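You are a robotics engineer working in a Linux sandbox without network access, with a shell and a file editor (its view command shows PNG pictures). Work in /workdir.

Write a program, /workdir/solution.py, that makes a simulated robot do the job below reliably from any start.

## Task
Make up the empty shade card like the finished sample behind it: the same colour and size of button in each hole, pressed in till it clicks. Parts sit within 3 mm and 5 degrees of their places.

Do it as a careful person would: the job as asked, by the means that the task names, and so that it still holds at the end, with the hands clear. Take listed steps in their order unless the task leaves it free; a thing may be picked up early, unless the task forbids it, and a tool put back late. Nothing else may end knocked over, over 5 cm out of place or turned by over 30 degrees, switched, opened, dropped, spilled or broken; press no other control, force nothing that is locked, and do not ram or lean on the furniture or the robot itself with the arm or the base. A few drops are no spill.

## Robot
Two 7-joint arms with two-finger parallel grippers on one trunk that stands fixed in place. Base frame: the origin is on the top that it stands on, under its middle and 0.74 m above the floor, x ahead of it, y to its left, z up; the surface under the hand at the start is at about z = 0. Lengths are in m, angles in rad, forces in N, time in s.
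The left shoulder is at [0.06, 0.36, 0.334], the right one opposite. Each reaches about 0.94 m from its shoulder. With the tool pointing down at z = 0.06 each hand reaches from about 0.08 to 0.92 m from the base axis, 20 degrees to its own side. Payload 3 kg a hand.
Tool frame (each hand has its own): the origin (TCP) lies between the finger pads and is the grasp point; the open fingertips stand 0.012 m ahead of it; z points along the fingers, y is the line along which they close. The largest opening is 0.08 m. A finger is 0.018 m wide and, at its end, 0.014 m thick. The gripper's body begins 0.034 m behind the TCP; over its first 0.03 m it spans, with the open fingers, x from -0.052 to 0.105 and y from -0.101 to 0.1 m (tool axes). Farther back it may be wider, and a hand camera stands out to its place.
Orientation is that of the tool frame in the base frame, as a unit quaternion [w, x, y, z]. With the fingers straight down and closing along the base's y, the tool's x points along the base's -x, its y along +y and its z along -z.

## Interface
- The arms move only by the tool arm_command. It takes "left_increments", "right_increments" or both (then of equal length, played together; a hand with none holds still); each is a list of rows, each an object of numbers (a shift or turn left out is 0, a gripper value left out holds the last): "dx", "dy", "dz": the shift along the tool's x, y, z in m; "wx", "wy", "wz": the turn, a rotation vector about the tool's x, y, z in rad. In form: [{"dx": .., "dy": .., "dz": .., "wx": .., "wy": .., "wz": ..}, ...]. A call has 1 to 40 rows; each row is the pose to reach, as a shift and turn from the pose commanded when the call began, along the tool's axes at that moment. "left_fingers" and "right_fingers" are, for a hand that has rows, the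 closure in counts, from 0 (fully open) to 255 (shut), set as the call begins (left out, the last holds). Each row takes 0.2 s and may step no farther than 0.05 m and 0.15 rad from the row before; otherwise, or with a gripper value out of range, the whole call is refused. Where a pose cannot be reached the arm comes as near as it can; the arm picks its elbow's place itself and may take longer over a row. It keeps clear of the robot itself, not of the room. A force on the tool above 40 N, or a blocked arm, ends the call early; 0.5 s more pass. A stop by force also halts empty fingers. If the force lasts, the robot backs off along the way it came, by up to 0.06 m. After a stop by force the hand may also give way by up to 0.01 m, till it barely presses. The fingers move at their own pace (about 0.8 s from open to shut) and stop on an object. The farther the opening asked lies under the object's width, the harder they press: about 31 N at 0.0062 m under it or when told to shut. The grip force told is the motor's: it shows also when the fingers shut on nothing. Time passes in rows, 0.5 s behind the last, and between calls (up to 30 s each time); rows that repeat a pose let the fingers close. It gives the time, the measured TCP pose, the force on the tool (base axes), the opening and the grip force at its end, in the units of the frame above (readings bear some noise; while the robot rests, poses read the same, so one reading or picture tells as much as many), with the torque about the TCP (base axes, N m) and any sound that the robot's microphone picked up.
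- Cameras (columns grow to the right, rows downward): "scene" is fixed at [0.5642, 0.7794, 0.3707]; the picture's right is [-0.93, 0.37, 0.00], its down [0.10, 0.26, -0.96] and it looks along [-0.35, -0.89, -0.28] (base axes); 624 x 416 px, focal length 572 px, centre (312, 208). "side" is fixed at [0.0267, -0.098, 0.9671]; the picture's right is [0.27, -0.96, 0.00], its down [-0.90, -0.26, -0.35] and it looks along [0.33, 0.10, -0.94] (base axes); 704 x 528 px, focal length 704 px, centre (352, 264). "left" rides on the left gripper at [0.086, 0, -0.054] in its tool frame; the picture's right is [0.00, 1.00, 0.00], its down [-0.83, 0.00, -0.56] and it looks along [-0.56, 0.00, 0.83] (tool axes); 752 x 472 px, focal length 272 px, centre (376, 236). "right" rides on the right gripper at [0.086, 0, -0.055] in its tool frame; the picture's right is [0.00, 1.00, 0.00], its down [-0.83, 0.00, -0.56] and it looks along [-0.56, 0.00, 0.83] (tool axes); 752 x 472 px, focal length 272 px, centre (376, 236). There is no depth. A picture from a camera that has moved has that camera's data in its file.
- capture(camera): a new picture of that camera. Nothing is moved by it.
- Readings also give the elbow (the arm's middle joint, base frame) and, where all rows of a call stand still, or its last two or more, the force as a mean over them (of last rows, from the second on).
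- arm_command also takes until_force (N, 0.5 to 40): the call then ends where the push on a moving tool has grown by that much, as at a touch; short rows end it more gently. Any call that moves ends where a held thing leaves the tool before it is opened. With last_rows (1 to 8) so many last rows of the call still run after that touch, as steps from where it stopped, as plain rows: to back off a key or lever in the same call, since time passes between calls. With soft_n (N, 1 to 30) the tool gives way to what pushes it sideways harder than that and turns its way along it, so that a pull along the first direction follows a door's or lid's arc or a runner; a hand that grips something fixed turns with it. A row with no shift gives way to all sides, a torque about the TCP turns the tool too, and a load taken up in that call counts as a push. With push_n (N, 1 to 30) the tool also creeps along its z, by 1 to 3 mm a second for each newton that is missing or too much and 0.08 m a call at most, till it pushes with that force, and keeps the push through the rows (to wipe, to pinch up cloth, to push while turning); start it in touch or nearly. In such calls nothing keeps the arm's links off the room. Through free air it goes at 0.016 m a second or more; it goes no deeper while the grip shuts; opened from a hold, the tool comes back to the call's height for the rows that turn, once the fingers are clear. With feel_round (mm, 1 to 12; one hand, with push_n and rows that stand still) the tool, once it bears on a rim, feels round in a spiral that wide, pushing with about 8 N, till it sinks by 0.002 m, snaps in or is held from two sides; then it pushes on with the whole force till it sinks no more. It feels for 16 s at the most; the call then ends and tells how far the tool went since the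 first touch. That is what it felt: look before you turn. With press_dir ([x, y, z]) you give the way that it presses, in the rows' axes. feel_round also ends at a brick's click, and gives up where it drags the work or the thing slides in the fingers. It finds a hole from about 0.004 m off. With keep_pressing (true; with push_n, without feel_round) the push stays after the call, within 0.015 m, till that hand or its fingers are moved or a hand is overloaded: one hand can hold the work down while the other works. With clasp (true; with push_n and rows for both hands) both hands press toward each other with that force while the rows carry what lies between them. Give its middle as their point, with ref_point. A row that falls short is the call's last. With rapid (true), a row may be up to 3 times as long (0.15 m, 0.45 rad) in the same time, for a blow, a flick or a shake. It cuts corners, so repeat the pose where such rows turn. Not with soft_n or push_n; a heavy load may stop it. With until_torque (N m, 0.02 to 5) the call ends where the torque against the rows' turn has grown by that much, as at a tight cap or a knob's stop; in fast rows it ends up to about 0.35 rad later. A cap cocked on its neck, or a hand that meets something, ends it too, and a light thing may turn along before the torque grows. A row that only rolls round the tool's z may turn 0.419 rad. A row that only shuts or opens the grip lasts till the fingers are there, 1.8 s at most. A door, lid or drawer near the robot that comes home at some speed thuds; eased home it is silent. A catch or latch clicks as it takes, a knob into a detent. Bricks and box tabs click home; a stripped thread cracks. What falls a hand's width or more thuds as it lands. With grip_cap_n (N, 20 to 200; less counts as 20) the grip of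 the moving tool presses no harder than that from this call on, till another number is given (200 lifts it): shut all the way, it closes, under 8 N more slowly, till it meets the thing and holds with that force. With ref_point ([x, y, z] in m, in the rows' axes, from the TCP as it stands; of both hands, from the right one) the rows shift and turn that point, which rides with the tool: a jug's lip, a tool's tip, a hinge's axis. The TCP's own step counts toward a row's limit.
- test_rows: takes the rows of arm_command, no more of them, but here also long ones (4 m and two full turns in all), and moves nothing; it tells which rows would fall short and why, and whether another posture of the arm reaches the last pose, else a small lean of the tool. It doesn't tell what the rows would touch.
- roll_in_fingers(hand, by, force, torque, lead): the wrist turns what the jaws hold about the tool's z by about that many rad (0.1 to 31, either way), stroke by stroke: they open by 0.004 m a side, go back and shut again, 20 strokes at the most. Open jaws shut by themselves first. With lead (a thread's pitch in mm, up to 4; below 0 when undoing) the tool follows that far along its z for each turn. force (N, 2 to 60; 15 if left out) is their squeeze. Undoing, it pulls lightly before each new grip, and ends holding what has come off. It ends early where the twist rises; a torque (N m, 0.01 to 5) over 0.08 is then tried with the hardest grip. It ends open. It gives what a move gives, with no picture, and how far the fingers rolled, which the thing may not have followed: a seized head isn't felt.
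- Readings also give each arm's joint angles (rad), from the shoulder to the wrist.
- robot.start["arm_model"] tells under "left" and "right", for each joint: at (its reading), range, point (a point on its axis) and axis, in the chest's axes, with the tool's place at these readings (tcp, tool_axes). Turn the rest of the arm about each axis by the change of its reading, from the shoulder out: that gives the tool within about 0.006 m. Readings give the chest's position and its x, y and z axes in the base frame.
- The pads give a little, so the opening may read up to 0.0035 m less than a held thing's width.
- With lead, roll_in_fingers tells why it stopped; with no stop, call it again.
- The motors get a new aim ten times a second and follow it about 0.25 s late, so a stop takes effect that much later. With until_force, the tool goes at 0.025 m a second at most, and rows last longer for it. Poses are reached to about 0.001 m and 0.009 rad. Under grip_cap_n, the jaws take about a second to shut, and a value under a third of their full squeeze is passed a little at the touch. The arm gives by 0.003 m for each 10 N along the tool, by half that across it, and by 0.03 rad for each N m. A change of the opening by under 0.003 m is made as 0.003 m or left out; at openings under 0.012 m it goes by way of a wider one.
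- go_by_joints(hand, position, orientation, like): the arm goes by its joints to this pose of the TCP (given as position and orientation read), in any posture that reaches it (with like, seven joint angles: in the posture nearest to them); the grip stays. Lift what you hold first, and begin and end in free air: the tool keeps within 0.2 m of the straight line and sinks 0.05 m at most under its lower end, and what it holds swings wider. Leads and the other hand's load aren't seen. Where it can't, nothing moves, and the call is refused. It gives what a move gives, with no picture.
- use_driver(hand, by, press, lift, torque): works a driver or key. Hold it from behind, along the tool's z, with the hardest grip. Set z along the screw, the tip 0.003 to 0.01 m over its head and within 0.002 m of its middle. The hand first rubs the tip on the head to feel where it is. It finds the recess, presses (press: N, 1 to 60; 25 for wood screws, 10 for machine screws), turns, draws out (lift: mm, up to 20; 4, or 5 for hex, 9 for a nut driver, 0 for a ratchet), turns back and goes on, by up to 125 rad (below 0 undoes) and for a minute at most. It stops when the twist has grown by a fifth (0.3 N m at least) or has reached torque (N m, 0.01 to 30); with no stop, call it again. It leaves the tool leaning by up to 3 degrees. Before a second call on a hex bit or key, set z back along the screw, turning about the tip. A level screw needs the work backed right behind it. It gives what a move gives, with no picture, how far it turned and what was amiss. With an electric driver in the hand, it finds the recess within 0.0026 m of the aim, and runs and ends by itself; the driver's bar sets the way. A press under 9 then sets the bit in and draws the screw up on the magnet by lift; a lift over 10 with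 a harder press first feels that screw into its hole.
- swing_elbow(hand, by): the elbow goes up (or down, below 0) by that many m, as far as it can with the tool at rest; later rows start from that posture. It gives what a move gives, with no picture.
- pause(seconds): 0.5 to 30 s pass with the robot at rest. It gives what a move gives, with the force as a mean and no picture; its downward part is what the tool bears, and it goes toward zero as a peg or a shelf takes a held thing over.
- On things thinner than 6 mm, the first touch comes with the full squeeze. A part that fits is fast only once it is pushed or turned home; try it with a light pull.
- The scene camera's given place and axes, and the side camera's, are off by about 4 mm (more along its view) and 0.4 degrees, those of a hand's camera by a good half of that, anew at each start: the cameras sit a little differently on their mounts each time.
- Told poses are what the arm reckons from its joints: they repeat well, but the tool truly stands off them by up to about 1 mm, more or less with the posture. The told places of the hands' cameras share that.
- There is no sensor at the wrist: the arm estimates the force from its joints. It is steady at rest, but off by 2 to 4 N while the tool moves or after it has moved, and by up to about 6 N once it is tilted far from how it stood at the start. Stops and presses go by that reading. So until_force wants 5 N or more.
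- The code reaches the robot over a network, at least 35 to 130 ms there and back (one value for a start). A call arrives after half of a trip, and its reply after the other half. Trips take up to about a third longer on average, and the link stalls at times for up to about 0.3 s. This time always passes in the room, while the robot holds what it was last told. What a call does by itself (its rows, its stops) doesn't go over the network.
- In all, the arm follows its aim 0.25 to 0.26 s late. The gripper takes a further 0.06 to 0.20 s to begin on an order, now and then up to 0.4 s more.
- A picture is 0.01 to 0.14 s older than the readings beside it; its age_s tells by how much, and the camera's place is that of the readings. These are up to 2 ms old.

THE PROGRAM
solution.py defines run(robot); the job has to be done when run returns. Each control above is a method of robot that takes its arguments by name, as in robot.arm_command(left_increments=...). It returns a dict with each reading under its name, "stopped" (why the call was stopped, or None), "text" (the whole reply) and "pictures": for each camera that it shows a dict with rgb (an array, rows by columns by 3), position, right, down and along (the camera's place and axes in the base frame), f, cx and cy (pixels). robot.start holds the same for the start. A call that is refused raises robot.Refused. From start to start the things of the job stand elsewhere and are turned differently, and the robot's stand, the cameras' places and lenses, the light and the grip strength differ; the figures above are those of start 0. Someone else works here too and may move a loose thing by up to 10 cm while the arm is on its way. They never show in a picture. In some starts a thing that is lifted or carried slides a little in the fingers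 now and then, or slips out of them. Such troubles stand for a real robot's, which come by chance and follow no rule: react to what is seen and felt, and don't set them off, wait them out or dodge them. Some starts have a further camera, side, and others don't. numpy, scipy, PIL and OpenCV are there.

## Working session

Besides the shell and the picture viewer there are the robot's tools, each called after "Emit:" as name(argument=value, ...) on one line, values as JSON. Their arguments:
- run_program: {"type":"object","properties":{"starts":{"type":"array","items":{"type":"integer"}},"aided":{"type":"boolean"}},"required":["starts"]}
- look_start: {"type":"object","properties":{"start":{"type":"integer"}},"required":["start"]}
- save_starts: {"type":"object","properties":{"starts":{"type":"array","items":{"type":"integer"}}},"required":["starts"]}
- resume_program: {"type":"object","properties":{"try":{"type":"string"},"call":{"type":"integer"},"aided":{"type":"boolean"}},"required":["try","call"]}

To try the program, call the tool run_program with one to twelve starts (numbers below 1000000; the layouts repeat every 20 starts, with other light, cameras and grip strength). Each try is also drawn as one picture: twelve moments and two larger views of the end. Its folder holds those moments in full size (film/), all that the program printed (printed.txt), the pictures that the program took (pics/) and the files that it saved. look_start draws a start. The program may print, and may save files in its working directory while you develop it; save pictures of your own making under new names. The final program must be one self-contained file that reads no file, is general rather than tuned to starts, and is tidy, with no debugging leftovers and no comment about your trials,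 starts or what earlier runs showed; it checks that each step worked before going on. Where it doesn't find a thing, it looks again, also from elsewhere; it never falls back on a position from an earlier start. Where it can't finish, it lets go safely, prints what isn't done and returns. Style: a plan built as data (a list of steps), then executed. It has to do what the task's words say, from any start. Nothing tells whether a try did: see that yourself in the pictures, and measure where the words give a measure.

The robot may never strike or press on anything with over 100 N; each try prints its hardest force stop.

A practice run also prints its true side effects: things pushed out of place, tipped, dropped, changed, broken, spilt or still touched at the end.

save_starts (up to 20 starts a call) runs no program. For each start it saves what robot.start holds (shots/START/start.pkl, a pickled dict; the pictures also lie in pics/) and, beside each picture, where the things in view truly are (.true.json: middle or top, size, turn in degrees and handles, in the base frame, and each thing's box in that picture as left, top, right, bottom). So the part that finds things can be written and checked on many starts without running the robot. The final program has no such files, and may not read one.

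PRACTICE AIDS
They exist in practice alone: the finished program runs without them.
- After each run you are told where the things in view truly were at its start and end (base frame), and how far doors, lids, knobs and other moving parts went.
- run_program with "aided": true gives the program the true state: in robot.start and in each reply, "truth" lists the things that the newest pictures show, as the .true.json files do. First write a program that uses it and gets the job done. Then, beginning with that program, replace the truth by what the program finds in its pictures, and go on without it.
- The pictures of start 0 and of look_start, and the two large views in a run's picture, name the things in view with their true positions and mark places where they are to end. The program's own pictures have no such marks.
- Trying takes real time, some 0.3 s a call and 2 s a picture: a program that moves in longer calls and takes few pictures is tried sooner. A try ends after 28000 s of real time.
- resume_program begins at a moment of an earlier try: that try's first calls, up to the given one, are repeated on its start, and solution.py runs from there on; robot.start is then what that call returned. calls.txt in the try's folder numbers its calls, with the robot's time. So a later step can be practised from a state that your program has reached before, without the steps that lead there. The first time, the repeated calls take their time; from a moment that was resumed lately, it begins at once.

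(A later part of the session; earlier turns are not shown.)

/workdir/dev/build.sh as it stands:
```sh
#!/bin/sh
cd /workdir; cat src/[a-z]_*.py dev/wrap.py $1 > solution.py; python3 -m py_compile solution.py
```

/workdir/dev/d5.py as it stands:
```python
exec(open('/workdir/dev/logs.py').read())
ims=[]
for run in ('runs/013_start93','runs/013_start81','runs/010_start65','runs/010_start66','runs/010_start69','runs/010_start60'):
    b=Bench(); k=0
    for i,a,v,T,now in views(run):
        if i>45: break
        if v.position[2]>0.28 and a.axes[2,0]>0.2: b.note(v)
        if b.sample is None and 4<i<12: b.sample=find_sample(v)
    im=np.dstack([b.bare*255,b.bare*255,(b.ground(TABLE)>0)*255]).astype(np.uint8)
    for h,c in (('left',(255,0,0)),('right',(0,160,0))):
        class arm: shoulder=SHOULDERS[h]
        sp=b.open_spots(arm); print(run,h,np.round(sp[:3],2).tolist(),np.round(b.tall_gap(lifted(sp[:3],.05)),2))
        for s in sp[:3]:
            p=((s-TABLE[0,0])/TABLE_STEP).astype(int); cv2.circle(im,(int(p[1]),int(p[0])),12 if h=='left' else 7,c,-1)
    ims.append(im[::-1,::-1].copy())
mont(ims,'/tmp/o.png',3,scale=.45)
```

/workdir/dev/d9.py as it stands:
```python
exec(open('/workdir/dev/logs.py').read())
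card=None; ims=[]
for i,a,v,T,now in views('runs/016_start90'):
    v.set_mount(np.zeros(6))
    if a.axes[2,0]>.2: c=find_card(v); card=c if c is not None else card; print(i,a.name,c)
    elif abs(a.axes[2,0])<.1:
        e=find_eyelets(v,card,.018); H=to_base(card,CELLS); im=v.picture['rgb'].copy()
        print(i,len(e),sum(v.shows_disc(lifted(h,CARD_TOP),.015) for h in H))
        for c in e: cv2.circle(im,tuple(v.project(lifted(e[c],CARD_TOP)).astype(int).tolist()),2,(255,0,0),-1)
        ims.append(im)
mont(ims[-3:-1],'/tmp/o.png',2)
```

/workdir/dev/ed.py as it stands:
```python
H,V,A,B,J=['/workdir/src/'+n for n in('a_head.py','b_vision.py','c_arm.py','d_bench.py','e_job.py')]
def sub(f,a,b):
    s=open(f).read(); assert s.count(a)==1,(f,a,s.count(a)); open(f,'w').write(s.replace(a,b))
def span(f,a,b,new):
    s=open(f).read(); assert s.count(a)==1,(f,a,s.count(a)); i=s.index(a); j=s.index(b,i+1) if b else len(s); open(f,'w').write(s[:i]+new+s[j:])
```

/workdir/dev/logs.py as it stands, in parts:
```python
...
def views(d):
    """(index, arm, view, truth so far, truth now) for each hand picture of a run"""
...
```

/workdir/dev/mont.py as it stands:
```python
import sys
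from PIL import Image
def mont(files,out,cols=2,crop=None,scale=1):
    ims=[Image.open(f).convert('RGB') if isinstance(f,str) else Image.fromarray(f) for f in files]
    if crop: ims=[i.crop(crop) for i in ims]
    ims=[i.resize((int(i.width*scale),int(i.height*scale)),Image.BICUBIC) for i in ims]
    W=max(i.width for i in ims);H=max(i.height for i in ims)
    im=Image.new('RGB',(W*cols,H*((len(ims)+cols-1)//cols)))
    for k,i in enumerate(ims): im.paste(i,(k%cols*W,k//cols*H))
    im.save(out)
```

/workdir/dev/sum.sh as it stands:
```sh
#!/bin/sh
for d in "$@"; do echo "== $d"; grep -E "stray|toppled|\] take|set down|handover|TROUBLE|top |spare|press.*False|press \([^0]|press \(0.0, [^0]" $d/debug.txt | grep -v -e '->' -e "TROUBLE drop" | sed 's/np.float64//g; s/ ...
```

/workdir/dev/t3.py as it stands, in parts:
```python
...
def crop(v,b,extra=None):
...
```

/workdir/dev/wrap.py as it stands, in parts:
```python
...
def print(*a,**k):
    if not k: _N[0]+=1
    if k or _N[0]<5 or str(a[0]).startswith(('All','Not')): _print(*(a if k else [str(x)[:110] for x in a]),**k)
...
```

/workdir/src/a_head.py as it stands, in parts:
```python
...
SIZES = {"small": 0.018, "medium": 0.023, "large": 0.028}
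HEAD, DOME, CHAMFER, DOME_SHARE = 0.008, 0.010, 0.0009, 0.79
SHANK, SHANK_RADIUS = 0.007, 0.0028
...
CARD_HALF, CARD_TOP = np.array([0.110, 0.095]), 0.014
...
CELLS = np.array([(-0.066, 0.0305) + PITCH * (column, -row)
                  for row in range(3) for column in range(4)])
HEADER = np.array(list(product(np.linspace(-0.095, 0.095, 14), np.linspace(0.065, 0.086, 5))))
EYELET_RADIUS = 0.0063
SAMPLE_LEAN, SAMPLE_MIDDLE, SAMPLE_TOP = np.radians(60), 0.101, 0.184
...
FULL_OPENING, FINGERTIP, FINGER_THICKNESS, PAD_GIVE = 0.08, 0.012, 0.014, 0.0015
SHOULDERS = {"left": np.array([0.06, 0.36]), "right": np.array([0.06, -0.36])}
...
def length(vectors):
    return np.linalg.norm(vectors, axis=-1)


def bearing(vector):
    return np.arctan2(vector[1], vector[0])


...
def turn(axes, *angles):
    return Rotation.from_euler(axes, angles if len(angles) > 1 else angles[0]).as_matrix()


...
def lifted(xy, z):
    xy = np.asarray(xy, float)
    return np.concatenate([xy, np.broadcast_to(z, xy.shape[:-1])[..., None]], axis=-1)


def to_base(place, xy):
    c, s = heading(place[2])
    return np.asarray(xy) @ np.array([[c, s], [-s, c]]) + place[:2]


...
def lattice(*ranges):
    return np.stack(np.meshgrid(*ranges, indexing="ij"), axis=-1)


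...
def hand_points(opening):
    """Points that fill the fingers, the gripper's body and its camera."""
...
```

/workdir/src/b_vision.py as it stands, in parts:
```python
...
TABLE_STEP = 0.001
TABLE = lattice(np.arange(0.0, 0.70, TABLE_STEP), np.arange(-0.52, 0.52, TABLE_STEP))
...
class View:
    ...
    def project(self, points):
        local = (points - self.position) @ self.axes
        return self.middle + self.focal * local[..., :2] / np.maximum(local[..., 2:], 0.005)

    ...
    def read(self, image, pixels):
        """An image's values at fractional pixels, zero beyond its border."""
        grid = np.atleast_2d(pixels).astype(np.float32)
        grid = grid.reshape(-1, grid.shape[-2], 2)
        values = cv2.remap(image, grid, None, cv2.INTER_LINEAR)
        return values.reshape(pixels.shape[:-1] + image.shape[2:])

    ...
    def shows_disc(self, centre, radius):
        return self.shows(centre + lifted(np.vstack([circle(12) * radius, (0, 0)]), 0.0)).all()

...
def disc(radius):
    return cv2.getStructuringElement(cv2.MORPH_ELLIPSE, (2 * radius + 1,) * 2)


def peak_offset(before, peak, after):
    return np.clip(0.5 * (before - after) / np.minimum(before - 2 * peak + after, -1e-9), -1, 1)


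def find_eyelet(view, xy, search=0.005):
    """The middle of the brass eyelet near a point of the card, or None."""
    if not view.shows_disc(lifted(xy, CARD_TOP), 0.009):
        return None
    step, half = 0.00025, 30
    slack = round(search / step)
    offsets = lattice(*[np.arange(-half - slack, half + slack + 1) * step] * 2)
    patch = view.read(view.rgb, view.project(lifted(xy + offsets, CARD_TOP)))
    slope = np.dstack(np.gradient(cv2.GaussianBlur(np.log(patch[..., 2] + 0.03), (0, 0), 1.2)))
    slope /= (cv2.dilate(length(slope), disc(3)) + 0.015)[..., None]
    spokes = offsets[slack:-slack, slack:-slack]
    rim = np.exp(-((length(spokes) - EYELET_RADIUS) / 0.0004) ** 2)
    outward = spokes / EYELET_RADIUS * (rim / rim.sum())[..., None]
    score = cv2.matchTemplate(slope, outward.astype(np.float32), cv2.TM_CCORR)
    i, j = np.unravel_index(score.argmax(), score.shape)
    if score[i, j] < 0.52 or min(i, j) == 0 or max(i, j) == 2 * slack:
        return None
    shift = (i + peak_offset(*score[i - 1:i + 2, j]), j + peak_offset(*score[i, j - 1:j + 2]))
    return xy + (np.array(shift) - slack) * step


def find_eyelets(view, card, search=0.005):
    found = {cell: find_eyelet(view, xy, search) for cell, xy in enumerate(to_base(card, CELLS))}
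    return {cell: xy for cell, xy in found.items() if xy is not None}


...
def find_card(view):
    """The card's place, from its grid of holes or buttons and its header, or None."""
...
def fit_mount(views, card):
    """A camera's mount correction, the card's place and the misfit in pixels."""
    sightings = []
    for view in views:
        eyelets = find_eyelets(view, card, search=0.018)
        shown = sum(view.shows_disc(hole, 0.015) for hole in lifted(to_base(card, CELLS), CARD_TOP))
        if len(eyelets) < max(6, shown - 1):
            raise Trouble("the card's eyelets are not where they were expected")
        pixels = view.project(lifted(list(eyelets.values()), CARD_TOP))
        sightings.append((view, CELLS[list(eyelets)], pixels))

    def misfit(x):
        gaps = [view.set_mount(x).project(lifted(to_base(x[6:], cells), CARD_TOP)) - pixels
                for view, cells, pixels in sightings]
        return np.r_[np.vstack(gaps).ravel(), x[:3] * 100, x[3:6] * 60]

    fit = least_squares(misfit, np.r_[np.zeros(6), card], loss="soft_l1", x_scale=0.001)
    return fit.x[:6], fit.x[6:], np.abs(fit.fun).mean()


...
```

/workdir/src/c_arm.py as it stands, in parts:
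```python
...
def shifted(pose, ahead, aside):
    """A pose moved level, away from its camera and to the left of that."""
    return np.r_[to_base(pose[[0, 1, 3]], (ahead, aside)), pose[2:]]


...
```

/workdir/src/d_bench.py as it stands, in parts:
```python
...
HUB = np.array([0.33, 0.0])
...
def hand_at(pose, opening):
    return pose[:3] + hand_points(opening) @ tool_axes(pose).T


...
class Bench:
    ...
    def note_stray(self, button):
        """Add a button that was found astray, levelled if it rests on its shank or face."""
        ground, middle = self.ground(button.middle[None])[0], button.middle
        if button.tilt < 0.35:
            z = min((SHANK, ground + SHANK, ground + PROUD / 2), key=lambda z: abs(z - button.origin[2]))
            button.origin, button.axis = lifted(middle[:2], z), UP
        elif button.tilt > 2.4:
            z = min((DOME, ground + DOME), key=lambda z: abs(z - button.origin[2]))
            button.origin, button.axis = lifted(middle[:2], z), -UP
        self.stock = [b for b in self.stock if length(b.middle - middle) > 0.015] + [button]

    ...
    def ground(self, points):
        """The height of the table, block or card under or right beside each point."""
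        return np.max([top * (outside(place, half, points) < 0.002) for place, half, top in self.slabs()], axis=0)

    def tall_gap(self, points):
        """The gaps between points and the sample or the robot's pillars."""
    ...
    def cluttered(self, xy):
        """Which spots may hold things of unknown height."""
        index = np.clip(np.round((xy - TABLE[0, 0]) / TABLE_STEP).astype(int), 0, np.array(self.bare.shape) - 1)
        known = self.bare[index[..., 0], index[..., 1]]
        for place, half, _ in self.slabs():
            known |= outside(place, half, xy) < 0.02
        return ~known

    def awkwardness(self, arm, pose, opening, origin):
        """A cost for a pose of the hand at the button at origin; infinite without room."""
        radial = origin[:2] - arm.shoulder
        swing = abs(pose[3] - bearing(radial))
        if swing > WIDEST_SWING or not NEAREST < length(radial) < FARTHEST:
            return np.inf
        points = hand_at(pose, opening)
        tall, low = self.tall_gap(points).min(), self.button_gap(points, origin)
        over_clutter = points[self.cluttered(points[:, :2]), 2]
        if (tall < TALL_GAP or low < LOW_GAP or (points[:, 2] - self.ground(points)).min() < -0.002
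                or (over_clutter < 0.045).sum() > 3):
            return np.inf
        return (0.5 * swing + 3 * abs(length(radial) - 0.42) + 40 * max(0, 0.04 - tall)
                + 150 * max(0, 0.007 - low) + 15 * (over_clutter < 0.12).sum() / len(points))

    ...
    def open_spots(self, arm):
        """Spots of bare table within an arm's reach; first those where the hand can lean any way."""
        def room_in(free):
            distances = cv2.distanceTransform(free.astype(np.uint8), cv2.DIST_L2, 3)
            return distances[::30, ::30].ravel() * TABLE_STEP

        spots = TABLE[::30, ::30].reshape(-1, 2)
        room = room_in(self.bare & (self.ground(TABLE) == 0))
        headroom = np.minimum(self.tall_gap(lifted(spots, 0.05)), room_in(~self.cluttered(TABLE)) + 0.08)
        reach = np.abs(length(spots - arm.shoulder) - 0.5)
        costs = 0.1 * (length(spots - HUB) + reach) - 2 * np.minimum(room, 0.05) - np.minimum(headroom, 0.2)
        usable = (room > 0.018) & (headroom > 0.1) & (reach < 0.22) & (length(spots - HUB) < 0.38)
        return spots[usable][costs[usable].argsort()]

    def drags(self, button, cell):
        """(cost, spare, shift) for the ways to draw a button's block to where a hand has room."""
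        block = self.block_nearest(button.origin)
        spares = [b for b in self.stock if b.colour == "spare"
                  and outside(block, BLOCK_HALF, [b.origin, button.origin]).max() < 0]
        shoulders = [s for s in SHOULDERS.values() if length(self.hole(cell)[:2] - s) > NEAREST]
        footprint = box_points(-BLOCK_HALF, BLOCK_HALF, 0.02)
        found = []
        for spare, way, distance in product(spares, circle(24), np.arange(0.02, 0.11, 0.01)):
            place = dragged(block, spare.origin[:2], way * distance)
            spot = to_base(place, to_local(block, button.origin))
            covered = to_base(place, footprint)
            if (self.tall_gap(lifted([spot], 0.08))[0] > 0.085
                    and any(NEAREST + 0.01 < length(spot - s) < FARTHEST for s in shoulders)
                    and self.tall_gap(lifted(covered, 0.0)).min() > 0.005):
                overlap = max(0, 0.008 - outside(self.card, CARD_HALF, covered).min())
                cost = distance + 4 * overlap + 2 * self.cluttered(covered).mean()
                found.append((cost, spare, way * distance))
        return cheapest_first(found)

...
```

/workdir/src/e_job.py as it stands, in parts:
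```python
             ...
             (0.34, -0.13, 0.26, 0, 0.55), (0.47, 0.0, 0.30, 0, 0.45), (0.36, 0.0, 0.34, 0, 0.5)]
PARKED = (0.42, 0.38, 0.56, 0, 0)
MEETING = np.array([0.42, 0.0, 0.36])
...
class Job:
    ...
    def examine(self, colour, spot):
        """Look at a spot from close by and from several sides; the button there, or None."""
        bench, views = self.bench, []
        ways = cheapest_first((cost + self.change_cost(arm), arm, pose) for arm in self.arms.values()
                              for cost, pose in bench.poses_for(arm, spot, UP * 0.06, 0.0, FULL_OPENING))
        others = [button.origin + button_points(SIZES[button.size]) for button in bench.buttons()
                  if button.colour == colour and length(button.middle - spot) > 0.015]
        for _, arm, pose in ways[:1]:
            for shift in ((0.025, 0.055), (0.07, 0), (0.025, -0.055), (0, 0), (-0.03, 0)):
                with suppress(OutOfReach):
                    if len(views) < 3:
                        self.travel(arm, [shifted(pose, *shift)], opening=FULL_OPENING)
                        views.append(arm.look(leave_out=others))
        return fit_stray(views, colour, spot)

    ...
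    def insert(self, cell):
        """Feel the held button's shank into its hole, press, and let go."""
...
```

View /tmp/o.png

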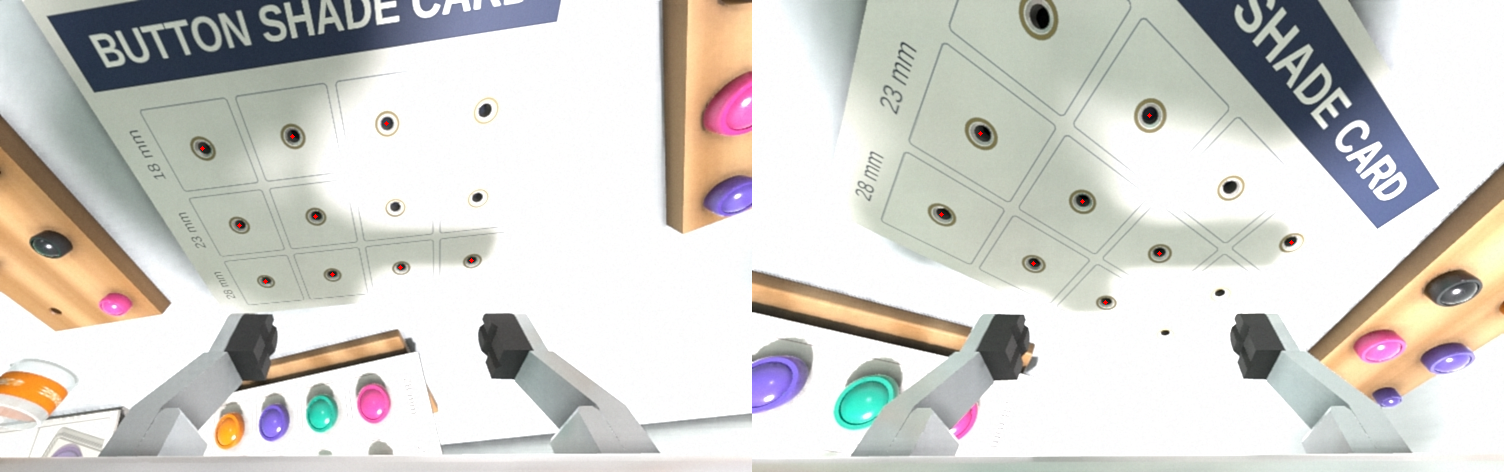

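```bash
cd /workdir && cat > dev/d10.py <<'E'
exec(open('/workdir/dev/logs.py').read())
def dark(view,xy,radius,z,search=0.005,ch=2):
    step, half = 0.00025, 30
    slack = round(search / step)
    offsets = lattice(*[np.arange(-half - slack, half + slack + 1) * step] * 2)
    patch = view.read(view.rgb, view.project(lifted(xy + offsets, z)))
    slope = np.dstack(np.gradient(cv2.GaussianBlur(np.log(patch[..., ch] + 0.03), (0, 0), 1.2)))
    slope /= (cv2.dilate(length(slope), disc(3)) + 0.015)[..., None]
    spokes = offsets[slack:-slack, slack:-slack]
    rim = np.exp(-((length(spokes) - radius) / 0.0004) ** 2)
    outward = spokes / radius * (rim / rim.sum())[..., None]
    score = cv2.matchTemplate(slope, outward.astype(np.float32), cv2.TM_CCORR)
    i, j = np.unravel_index(score.argmax(), score.shape)
    if min(i, j) == 0 or max(i, j) == 2 * slack: return 0,xy
    shift = (i + peak_offset(*score[i - 1:i + 2, j]), j + peak_offset(*score[i, j - 1:j + 2]))
    return score[i,j], xy + (np.array(shift) - slack) * step
if __name__=='__main__':
  tiles=[]
  for run in ['runs/016_start90','runs/016_start85','runs/014_start100','runs/014_start101','runs/014_start103','runs/014_start107']:
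    card=None; R=[]; miss=[]; none=[]
    for i,a,v,T,now in views(run):
        if i>(60 if run[-2:]=='90' else 38): break
        if a.axes[2,0]>.2: c=find_card(v); card=c if c is not None else card
        elif abs(a.axes[2,0])<.1:
            for h in to_base(card,CELLS):
                if not v.shows_disc(lifted(h,CARD_TOP),.015): continue
                s,e=dark(v,h,.0063,CARD_TOP,.012)
                o=[dark(v,h,r,CARD_TOP,.012) for r in (.0026,.0029,.0032,.0035)]
                t=(e-v.position[:2])/(v.position[2]-CARD_TOP)
                none.append(dark(v,h+.02,.0029,CARD_TOP)[0])
                if s>.52: R.append([*[x[0] for x in o],(o[1][1]-e)@t/length(t)*1e3,length(t),np.cross(np.r_[o[1][1]-e,0],np.r_[t/length(t),0])[2]*1e3])
                else: miss.append((round(float(s),2),round(float(o[1][0]),2)))
                if len(R)%9==0 or (s<.52 and len(miss)%3==0): tiles.append(v.read(v.picture['rgb'],v.project(lifted(o[1][1]+lattice(*[np.arange(-45,45)*.0002]*2),CARD_TOP))))
    R=np.array(R); k=np.median(R[:,4]/R[:,5]); print(run[-3:],len(R),np.round(R[:,:4].mean(0),2),'depth',round(k,2),'res',np.round([(R[:,4]-k*R[:,5]).std(),R[:,6].std()],2),'none',round(max(none),2),'miss',len(miss),sorted(miss,key=lambda m:m[1])[:6])
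  mont(tiles[:64],'/tmp/o.png',16)
E
python3 dev/d10.py
```

```text
t90 84 [0.76 0.74 0.61 0.49] depth -1.23 res [0.14 0.07] none 0.27 miss 54 [(0.14, 0.52), (0.13, 0.52), (0.14, 0.54), (0.14, 0.55), (0.14, 0.56), (0.2, 0.56)]
t85 68 [0.67 0.74 0.65 0.49] depth -1.27 res [0.06 0.04] none 0.24 miss 0 []
100 56 [0.56 0.7  0.66 0.48] depth -1.27 res [0.05 0.04] none 0.26 miss 0 []
101 70 [0.75 0.74 0.63 0.51] depth -1.25 res [0.3  0.07] none 0.27 miss 0 []
103 67 [0.61 0.73 0.66 0.48] depth -1.28 res [0.05 0.04] none 0.28 miss 0 []
107 67 [0.72 0.75 0.63 0.5 ] depth -1.27 res [0.17 0.05] none 0.27 miss 0 []
```

View /tmp/o.png

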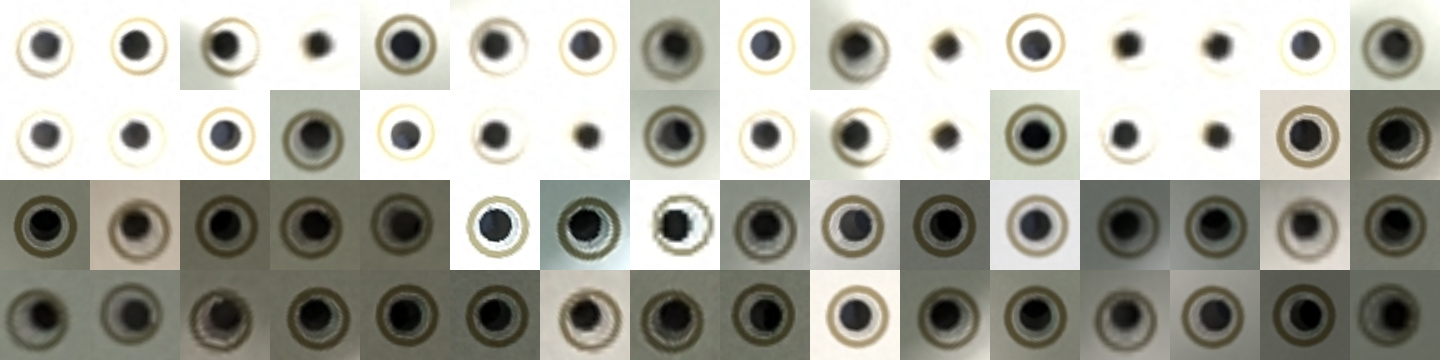

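```bash
cd /workdir && python3 - <<'E'
import sys; sys.path.insert(0,'dev')
from ed import *
sub(H,'EYELET_RADIUS = 0.0063','EYELET_RADIUS, BORE_RADIUS, COUNTERSINK = 0.0063, 0.0028, 0.00127')
span(V,'def find_eyelet(view','def find_eyelets(','''def find_dark_disc(view, xy, z, radius, search):
    """How clearly a level disc shows darker than its surroundings near a point, and its middle."""
    step, half = 0.00025, 30
    slack = round(search / step)
    offsets = lattice(*[np.arange(-half - slack, half + slack + 1) * step] * 2)
    patch = view.read(view.rgb, view.project(lifted(xy + offsets, z)))
    slope = np.dstack(np.gradient(cv2.GaussianBlur(np.log(patch[..., 2] + 0.03), (0, 0), 1.2)))
    slope /= (cv2.dilate(length(slope), disc(3)) + 0.015)[..., None]
    spokes = offsets[slack:-slack, slack:-slack]
    rim = np.exp(-((length(spokes) - radius) / 0.0004) ** 2)
    outward = spokes / radius * (rim / rim.sum())[..., None]
    score = cv2.matchTemplate(slope, outward.astype(np.float32), cv2.TM_CCORR)
    i, j = np.unravel_index(score.argmax(), score.shape)
    if min(i, j) == 0 or max(i, j) == 2 * slack:
        return 0.0, xy
    shift = (i + peak_offset(*score[i - 1:i + 2, j]), j + peak_offset(*score[i, j - 1:j + 2]))
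    return score[i, j], xy + (np.array(shift) - slack) * step


def find_eyelet(view, xy, search):
    """The middle of the eyelet near a point, by its brass ring or, in glare, its bore; or None."""
    if view.shows_disc(lifted(xy, CARD_TOP), 0.009):
        for depth, radius, least in ((0.0, EYELET_RADIUS, 0.55), (COUNTERSINK, BORE_RADIUS, 0.42)):
            score, middle = find_dark_disc(view, xy, CARD_TOP - depth, radius, search)
            if score > least:
                return middle
    return None


''')
sub(V,'max(6, shown - 1)','max(6, shown - 2)')
E
python3 dev/d9.py | tail -4; cat > dev/d11.py <<'E'
exec(open('/workdir/dev/layouts.py').read().split("if __name__")[0])
for s in range(20):
    th={}
    for f in glob.glob(f'/workdir/shots/{s}/**/*.true.json',recursive=True):
        j=json.load(open(f))
        for t in (j if isinstance(j,list) else j.get('things',j)): th[t['name']]=t
    if s==0: print([t for n,t in th.items() if 'leaflet' in n or n=='orange button pot'],[n for n in th if not n.endswith('button')])
    print(s,[(t['centre'],t['size']) for n,t in th.items() if 'leaflet' in n][:1],th['orange button pot']['centre'],th['small pink button']['centre'],end=' | ' if s%2==0 else '\n')
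E
python3 dev/d11.py
```

```text
51 right [ 0.32941187 -0.03336393  1.45366257]
54 12 12
57 11 11
60 12 12
[{'name': 'orange button pot', 'centre': [0.455, -0.39, 0.021], 'size': [0.054, 0.054, 0.042], 'yaw': -90.0, 'tilt': 0, 'foot_top_z': [0.0, 0.042]}] ['empty shade card', 'finished sample card', 'orange button pot', 'button block']
0 [] [0.455, -0.39, 0.021] [0.363, -0.248, 0.014] | 1 [] [0.455, -0.34, 0.021] [0.408, -0.184, 0.014]
2 [] [0.455, -0.39, 0.021] [0.413, -0.251, 0.014] | 3 [([0.629, -0.58, 0.133], [0.42, 0.193, 0.265])] [0.455, -0.39, 0.021] [0.513, -0.251, 0.014]Traceback (most recent call last):
  File "/workdir/dev/d11.py", line 8, in <module>
    print(s,[(t['centre'],t['size']) for n,t in th.items() if 'leaflet' in n][:1],th['orange button pot']['centre'],th['small pink button']['centre'],end=' | ' if s%2==0 else '\n')
                                                                                  ~~^^^^^^^^^^^^^^^^^^^^^
KeyError: 'orange button pot'
```

```bash
cd /workdir && ls runs/016_start93/film; python3 -c "
from PIL import Image
im=Image.open('runs/016_start93/film.png'); im.crop((0,600,1280,1000)).save('/tmp/o.png')"
```

```text
00_0s.png
01_35s.png
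02_68s.png
03_108s.png
04_155s.png
05_217s.png
06_269s.png
07_372s.png
08_511s.png
09_634s.png
10_741s.png
11_849s.png
```

View /tmp/o.png

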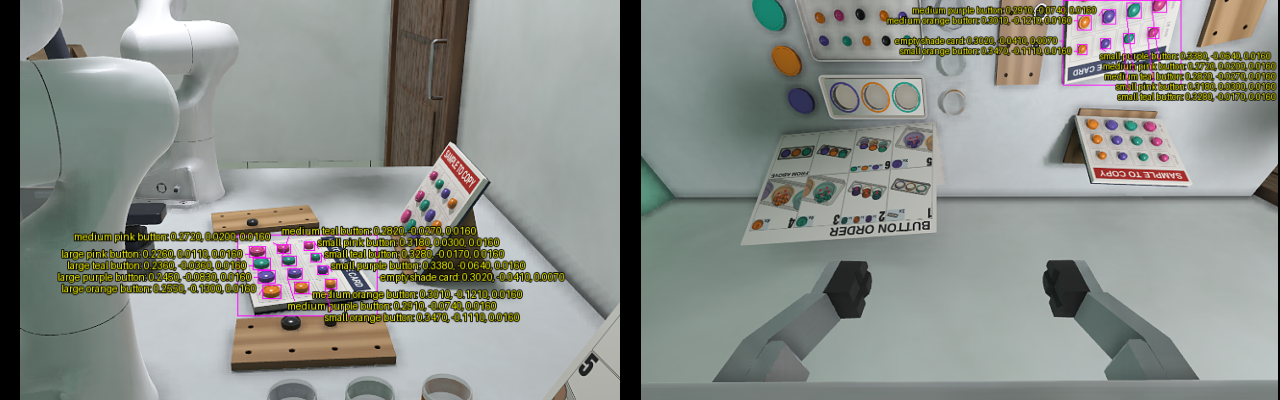

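```bash
cd /workdir && cat > dev/leaf.py <<'E'
exec(open('/workdir/dev/logs.py').read())
for run in sys.argv[1:]:
    s,l=pickle.load(open(run+'/log.pkl','rb')); out=[]
    L=np.array([(0.532+.193*t,y,.265*t) for t in np.linspace(0,1,40) for y in np.linspace(-.37,-.5,14)])
    for i,(n,k,r) in enumerate(l):
        for h in SHOULDERS:
            if h+'_position' in r:
                w,x,y,z=r[h+'_orientation']; P=r[h+'_position']+hand_points(.08)[::3]@Rotation.from_quat([x,y,z,w]).as_matrix().T
                if P[:,1].min()<-.3 and P[:,2].min()<.3: out.append((round(float(length(P[:,None]-L).min()),3),i,r[h+'_position']))
    print(run,sorted(out)[:3])
E
python3 dev/leaf.py runs/016_start93; sed -n '/^\[117\] stray/,/^\[147\]/p' runs/016_start93/debug.txt | grep -v -e '->' | cut -c1-150;  sed -n '/^\[473\] stray/,/^\[480\]/p' runs/016_start93/debug.txt | grep -v -e '->' | cut -c1-170; N=100 sh dev/sum.sh runs/016_start85 | grep -v "top " | cut -c1-120 | head -30
```

```text
runs/016_start93 [(0.0, 722, [0.5733, -0.3305, 0.0685]), (0.001, 338, [0.5755, -0.3283, 0.0682]), (0.001, 727, [0.5444, -0.2797, 0.0164])]
[117] stray [ 0.269 -0.177  0.008] (array([ 0.2693, -0.1772,  0.0086]), 22, np.float64(1.42), np.float64(0.0277)) ('T', [0.27, -0.177, 0.008], 31)
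[123] toppled right 4.1 [ 0.27 -0.17  0.02  1.67  0.45] 0.08 True
[126] take 0.0266 35.1
[129] card 2 2 0.391304347826087
[129] eyelet [ 0.26 -0.13  0.03  0.86  0.08] [-1.5  0.8]
[129] load 0.25 [ 0.2 -0.3 -2.3] [-0.9  0.  14.6] ('T', [0.262, -0.129, 0.051], 10)
[131] press (0.0, 0.0) [0.9 0.4 6.4] False
[133] press (-1.5, 0.0) [-0.4 -1.2  6.7] False
[135] press (1.5, 0.0) [1.3 1.2 6.1] False
[137] press (0.0, 1.3) [-0.6  0.9  6.7] False
[139] press (0.0, -1.3) [ 0.8 -1.   6.5] False
[141] press (-3.0, 0.0) [-2.1 -1.7  6.7] False
[143] press (3.0, 0.0) [1.9 2.2 3.2] False
[145] press (-4.5, 0.0) [-3.2 -3.4  6.8] False
[473] stray [0.45  0.354 0.004] (array([0.4499, 0.3507, 0.0063]), 39, np.float64(3.01), np.float64(0.0178)) ('T', [0.45, 0.351, 0.008], 44)
[475] toppled left 4.9 [ 0.45  0.35  0.02 -0.13 -0.3 ] 0.38 False
[478] take 0.017 35.0
[480] set down [ 0.45  0.35  0.02 -0.03  0.38] 0.0
== runs/016_start85
[72] stray [0.231 0.058 0.008] (([0.2326, 0.0552, 0.0078]), 8, (1.7), (0.028)) ('T', [0.232, 0.056, 0.009], 0)
[110] stray [ 0.281 -0.23   0.024] (([ 0.2799, -0.2315,  0.0185]), 31, (1.02), (0.0291)) ('T', [0.279, -0.231, 0.02], 30
[112] toppled left 4.1 [ 0.28 -0.23  0.03  0.77  0.45] -0.07 True
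[115] take 0.027 26.8
[120] press (0.0, 0.0) [ 0.3 -0.2  4.7] False
[122] press (-1.5, 0.0) [-1.1  2.   4.9] False
[124] press (1.5, 0.0) [ 0.9 -1.8  0.3] False
[156] stray [ 0.246 -0.005  0.02 ] (([ 0.2464, -0.0046,  0.0162]), 7, (1.38), (0.0229)) ('T', [0.246, -0.005, 0.017], 0)
[186] stray [ 0.243 -0.05   0.01 ] (([ 0.2463, -0.0529,  0.0168]), 6, (1.51), (0.0226)) ('T', [0.246, -0.053, 0.017], 0)
[216] stray [0.287 0.029 0.024] (([0.2877, 0.028 , 0.022 ]), 4, (1.48), (0.023)) ('T', [0.287, 0.028, 0.023], 0)
[253] stray [ 0.418 -0.219  0.02 ] (([ 0.4177, -0.2194,  0.0199]), 11, (1.2), (0.0182)) ('T', [0.418, -0.219, 0.021], 0)
[297] stray [ 0.292 -0.063  0.032] (([ 0.2912, -0.0619,  0.0223]), 6, (1.57), (0.0179)) ('T', [0.291, -0.062, 0.023], 0)
[334] stray [0.308 0.162 0.018] (([0.3081, 0.1571, 0.0206]), 8, (2.48), (0.0182)) ('T', [0.307, 0.157, 0.021], 0)
[345] press (0.0, 0.0) [0.2 0.3 1.2] False
[377] stray [ 0.332 -0.196  0.006] (([ 0.3319, -0.1953,  0.0096]), 147, (-0.28), (0.0175)) ('T', [0.333, -0.195, 0.009],
[382] take 0.0046 27.4
[389] handover 0.0166 [-0.  -0.2 -0.1]
[419] stray [ 0.144 -0.016  0.006] None ('T', [0.138, -0.017, 0.009], 180)
[428] TROUBLE the large teal button is not in sight
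[447] stray [ 0.145 -0.016  0.006] None ('T', [0.138, -0.017, 0.009], 180)
[458] TROUBLE the large teal button is not in sight
[467] stray [ 0.144 -0.016  0.006] None ('T', [0.138, -0.017, 0.009], 180)
[476] TROUBLE the large teal button is not in sight
[485] stray [ 0.145 -0.016  0.006] None ('T', [0.138, -0.017, 0.009], 180)
[494] TROUBLE the large teal button is not in sight
[503] stray [ 0.144 -0.016  0.006] None ('T', [0.138, -0.017, 0.009], 180)
[512] TROUBLE the large teal button is not in sight
[536] stray [0.24  0.114 0.024] (([0.239 , 0.115 , 0.0202]), 4, (-1.96), (0.0279)) ('T', [0.24, 0.114, 0.021], 0)
[573] stray [ 0.245 -0.149  0.022] (([ 0.2455, -0.1484,  0.0237]), 170, (-2.29), (0.0224)) ('T', [0.246, -0.15, 0.022], 
```

```bash
cd /workdir && python3 - <<'E'
import sys; sys.path.insert(0,'dev')
from ed import *
span(B,'''        def room_in(free):''','''    def drags''','''        def room_in(free):
            distances = cv2.distanceTransform(np.pad(free, 1).astype(np.uint8), cv2.DIST_L2, 3)
            return distances[1:-1:30, 1:-1:30].ravel() * TABLE_STEP

        spots = TABLE[::30, ::30].reshape(-1, 2)
        room = room_in(self.bare & (self.ground(TABLE) == 0))
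        headroom, reach = self.tall_gap(lifted(spots, 0.05)), np.abs(length(spots - arm.shoulder) - 0.5)
        costs = 0.1 * (length(spots - HUB) + reach) - 2 * np.minimum(room, 0.05) - np.minimum(headroom, 0.2)
        usable = (room > 0.018) & (headroom > 0.1) & (reach < 0.24) & (room_in(~self.cluttered(TABLE)) > 0.13)
        return spots[usable][costs[usable].argsort()]

''')
sub(B,'''    def awkwardness(self''','''    def overhang(self, pose):
        """The share of the hand that is above things of unknown height."""
        return self.cluttered(hand_at(pose, FULL_OPENING)[:, :2]).mean()

    def awkwardness(self''')
sub(B,'15 * (over_clutter < 0.12).sum() / len(points))','20 * len(over_clutter) / len(points))')
sub(B,'''        if button.tilt < 0.35:
''','''        propped = np.arctan2(SHANK, SIZES[button.size] / 2 - 0.002)
        if abs(button.tilt - propped) < 0.17:
            button.axis = turn("ZY", bearing(button.axis), propped)[:, 2]
            button.origin = middle - button.axis * HEAD / 2
        elif button.tilt < 0.37:
''')
sub(B,'"""Add a button that was found astray, levelled if it rests on its shank or face."""','"""Add a button found astray, trued to the way that it rests: propped, on its shank or its face."""')
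sub(J,'''                    if len(views) < 3:
''','''                    if len(views) < 3 and bench.overhang(shifted(pose, *shift)) < bench.overhang(pose) + 0.02:
''')
sub(J,'((0.025, 0.055), (0.07, 0), (0.025, -0.055), (0, 0), (-0.03, 0))','SIDE_VIEWS')
sub(J,'''PARKED = ''','''SIDE_VIEWS = [(0.025, 0.055), (0.07, 0), (0.025, -0.055), (0, 0), (-0.02, 0.04), (-0.02, -0.04)]
PARKED = ''')
E
python3 dev/d5.py; sh dev/build.sh
```

```text
runs/013_start93 left [[0.45, 0.35], [0.42, 0.35], [0.45, 0.38]] [0.21 0.21 0.24]
runs/013_start93 right [[0.27, 0.11], [0.33, 0.32], [0.3, 0.11]] [0.2  0.18 0.17]
runs/013_start81 left [[0.45, 0.35], [0.42, 0.35], [0.39, 0.35]] [0.21 0.22 0.23]
runs/013_start81 right [[0.36, -0.13], [0.33, 0.32], [0.39, -0.13]] [0.2  0.18 0.18]
runs/010_start65 left [[0.54, 0.26], [0.51, 0.26], [0.48, 0.26]] [0.21 0.2  0.2 ]
runs/010_start65 right [[0.36, 0.29], [0.39, 0.29], [0.45, 0.26]] [0.21 0.22 0.2 ]
runs/010_start66 left [[0.54, 0.23], [0.54, 0.26], [0.51, 0.26]] [0.22 0.25 0.25]
runs/010_start66 right [[0.27, 0.11], [0.36, 0.29], [0.21, 0.14]] [0.21 0.21 0.17]
runs/010_start69 left [[0.48, 0.29], [0.45, 0.29], [0.45, 0.32]] [0.2  0.2  0.23]
runs/010_start69 right [[0.36, 0.29], [0.39, 0.29], [0.33, 0.29]] [0.19 0.2  0.18]
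runs/010_start60 left [[0.54, 0.23], [0.51, 0.26], [0.45, 0.29]] [0.2  0.22 0.24]
runs/010_start60 right [[0.3, 0.11], [0.3, 0.14], [0.33, 0.11]] [0.2  0.21 0.17]
```

Emit:
save_starts(starts=[200,201,202,203,204,205,206,207,208,209,210,211,212,213,214,215,216,217,218,219])

```text
shots/200: start.pkl, pics/000_scene.true.json, pics/000_right.true.json, pics/000_left.true.json, pics/000_side.true.json
shots/201: start.pkl, pics/000_scene.true.json, pics/000_right.true.json, pics/000_left.true.json, pics/000_side.true.json
shots/202: start.pkl, pics/000_scene.true.json, pics/000_right.true.json, pics/000_left.true.json, pics/000_side.true.json
shots/203: start.pkl, pics/000_scene.true.json, pics/000_right.true.json, pics/000_left.true.json, pics/000_side.true.json
shots/204: start.pkl, pics/000_scene.true.json, pics/000_right.true.json, pics/000_left.true.json, pics/000_side.true.json
shots/205: start.pkl, pics/000_scene.true.json, pics/000_right.true.json, pics/000_left.true.json, pics/000_side.true.json
shots/206: start.pkl, pics/000_scene.true.json, pics/000_right.true.json, pics/000_left.true.json, pics/000_side.true.json
shots/207: start.pkl, pics/000_scene.true.json, pics/000_right.true.json, pics/000_left.true.json, pics/000_side.true.json
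shots/208: start.pkl, pics/000_scene.true.json, pics/000_right.true.json, pics/000_left.true.json, pics/000_side.true.json
shots/209: start.pkl, pics/000_scene.true.json, pics/000_right.true.json, pics/000_left.true.json, pics/000_side.true.json
shots/210: start.pkl, pics/000_scene.true.json, pics/000_right.true.json, pics/000_left.true.json, pics/000_side.true.json
shots/211: start.pkl, pics/000_scene.true.json, pics/000_right.true.json, pics/000_left.true.json, pics/000_side.true.json
shots/212: start.pkl, pics/000_scene.true.json, pics/000_right.true.json, pics/000_left.true.json, pics/000_side.true.json
shots/213: start.pkl, pics/000_scene.true.json, pics/000_right.true.json, pics/000_left.true.json, pics/000_side.true.json
shots/214: start.pkl, pics/000_scene.true.json, pics/000_right.true.json, pics/000_left.true.json, pics/000_side.true.json
shots/215: start.pkl, pics/000_scene.true.json, pics/000_right.true.json, pics/000_left.true.json, pics/000_side.true.json
shots/216: start.pkl, pics/000_scene.true.json, pics/000_right.true.json, pics/000_left.true.json, pics/000_side.true.json
shots/217: start.pkl, pics/000_scene.true.json, pics/000_right.true.json, pics/000_left.true.json, pics/000_side.true.json
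shots/218: start.pkl, pics/000_scene.true.json, pics/000_right.true.json, pics/000_left.true.json, pics/000_side.true.json
shots/219: start.pkl, pics/000_scene.true.json, pics/000_right.true.json, pics/000_left.true.json, pics/000_side.true.json
```

```bash
cd /workdir && cat > dev/light.py <<'E'
import pickle,glob,numpy as np,cv2,os,json,sys
C=json.load(open('dev/light.json')) if os.path.exists('dev/light.json') else {}
def met(st):
    out=[]
    for h in ('left','right'):
        im=np.asarray(st['pictures'][h]['rgb'],np.float32); g=im.mean(2); P=im.reshape(-1,3)
        lv=P.min(1); a,b=np.percentile(lv,(40,70)); w=np.median(P[(lv>=a)&(lv<=b)],0)+1
        d=g-cv2.GaussianBlur(g,(0,0),1.); mid=(g>40)&(g<220)
        e1=np.percentile(np.abs(cv2.Sobel(g,-1,1,0)),99.7); e2=np.percentile(np.abs(cv2.Sobel(cv2.GaussianBlur(g,(0,0),2.),-1,1,0)),99.7)
        out.append([(g>250).mean(),np.median(g),np.log(w[0]/w[2]),np.log(w[1]**2/w[0]/w[2])/2,np.median(np.abs(d[mid])),e1/e2])
    return np.array(out,float).tolist()
ran=set()
for f in glob.glob('runs/*/log.pkl'):
    s=f.split('start')[1].split('/')[0]; ran.add(s)
    if s not in C: C[s]=met(pickle.load(open(f,'rb'))[0])
for f in glob.glob('shots/*/start.pkl'):
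    s=f.split('/')[1]
    if s not in C: C[s]=met(pickle.load(open(f,'rb')))
json.dump(C,open('dev/light.json','w'))
for k,n in enumerate(['clip','level','r/b','green','noise','sharp']):
    f=lambda L:' '.join('%s%s:%.2f'%(s,'*'*(s in ran),v) for v,s in L)
    print(n,'LO',f(sorted((min(m[0][k],m[1][k]),s) for s,m in C.items())[:5]),' HI',f(sorted((max(m[0][k],m[1][k]),s) for s,m in C.items())[::-1][:6]))
print(len(C))
E
python3 dev/light.py
```

```text
Traceback (most recent call last):
  File "/workdir/dev/light.py", line 15, in <module>
    if s not in C: C[s]=met(pickle.load(open(f,'rb'))[0])
                        ~~~^^^^^^^^^^^^^^^^^^^^^^^^^^^^^^
  File "/workdir/dev/light.py", line 6, in met
    im=np.asarray(st['pictures'][h]['rgb'],np.float32); g=im.mean(2); P=im.reshape(-1,3)
                  ~~^^^^^^^^^^^^
TypeError: tuple indices must be integers or slices, not str
```

```bash
cd /workdir && sed -i "s#for f in glob.glob('runs/\*/log.pkl'):#for f in [f for f in glob.glob('runs/*/log.pkl') if f>'runs/007']:#" dev/light.py && python3 dev/light.py; df -h /workdir | tail -1
```

```text
/dev/vda        252G  5.3G   76G   7% /Traceback (most recent call last):
  File "/workdir/dev/light.py", line 15, in <module>
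    if s not in C: C[s]=met(pickle.load(open(f,'rb'))[0])
                        ~~~^^^^^^^^^^^^^^^^^^^^^^^^^^^^^^
  File "/workdir/dev/light.py", line 6, in met
    im=np.asarray(st['pictures'][h]['rgb'],np.float32); g=im.mean(2); P=im.reshape(-1,3)
                  ~~^^^^^^^^^^^^
TypeError: tuple indices must be integers or slices, not str
```

```bash
cd /workdir && sed -i "s#f>'runs/007'#f>'runs/009'#" dev/light.py && python3 dev/light.py
```

```text
clip LO 0:0.00 10:0.00 101*:0.00 102*:0.00 103*:0.00  HI 90*:0.39 66*:0.12 44*:0.09 208:0.01 68*:0.01 65*:0.00
level LO 45*:105.67 105*:121.67 12:128.67 5:129.33 218:129.67  HI 90*:229.33 66*:204.33 217:197.33 44*:188.00 67*:184.00 100*:181.67
r/b LO 100*:-0.12 8:-0.12 6:-0.10 4:-0.07 7:-0.06  HI 84*:0.16 217:0.15 104*:0.12 45*:0.12 13:0.10 85*:0.10
green LO 217:0.00 52*:0.00 216:0.00 205:0.01 218:0.01  HI 3:0.05 19:0.05 100*:0.05 4:0.04 213:0.04 219:0.04
noise LO 214:0.36 210:0.38 107*:0.38 15:0.38 118*:0.40  HI 67*:1.51 84*:1.45 203:1.45 212:1.42 205:1.40 7:1.39
sharp LO 202:1.84 60*:1.87 200:1.91 219:1.95 210:1.96  HI 106*:3.84 44*:3.81 108*:3.79 92*:3.71 201:3.56 85*:3.50
70
```

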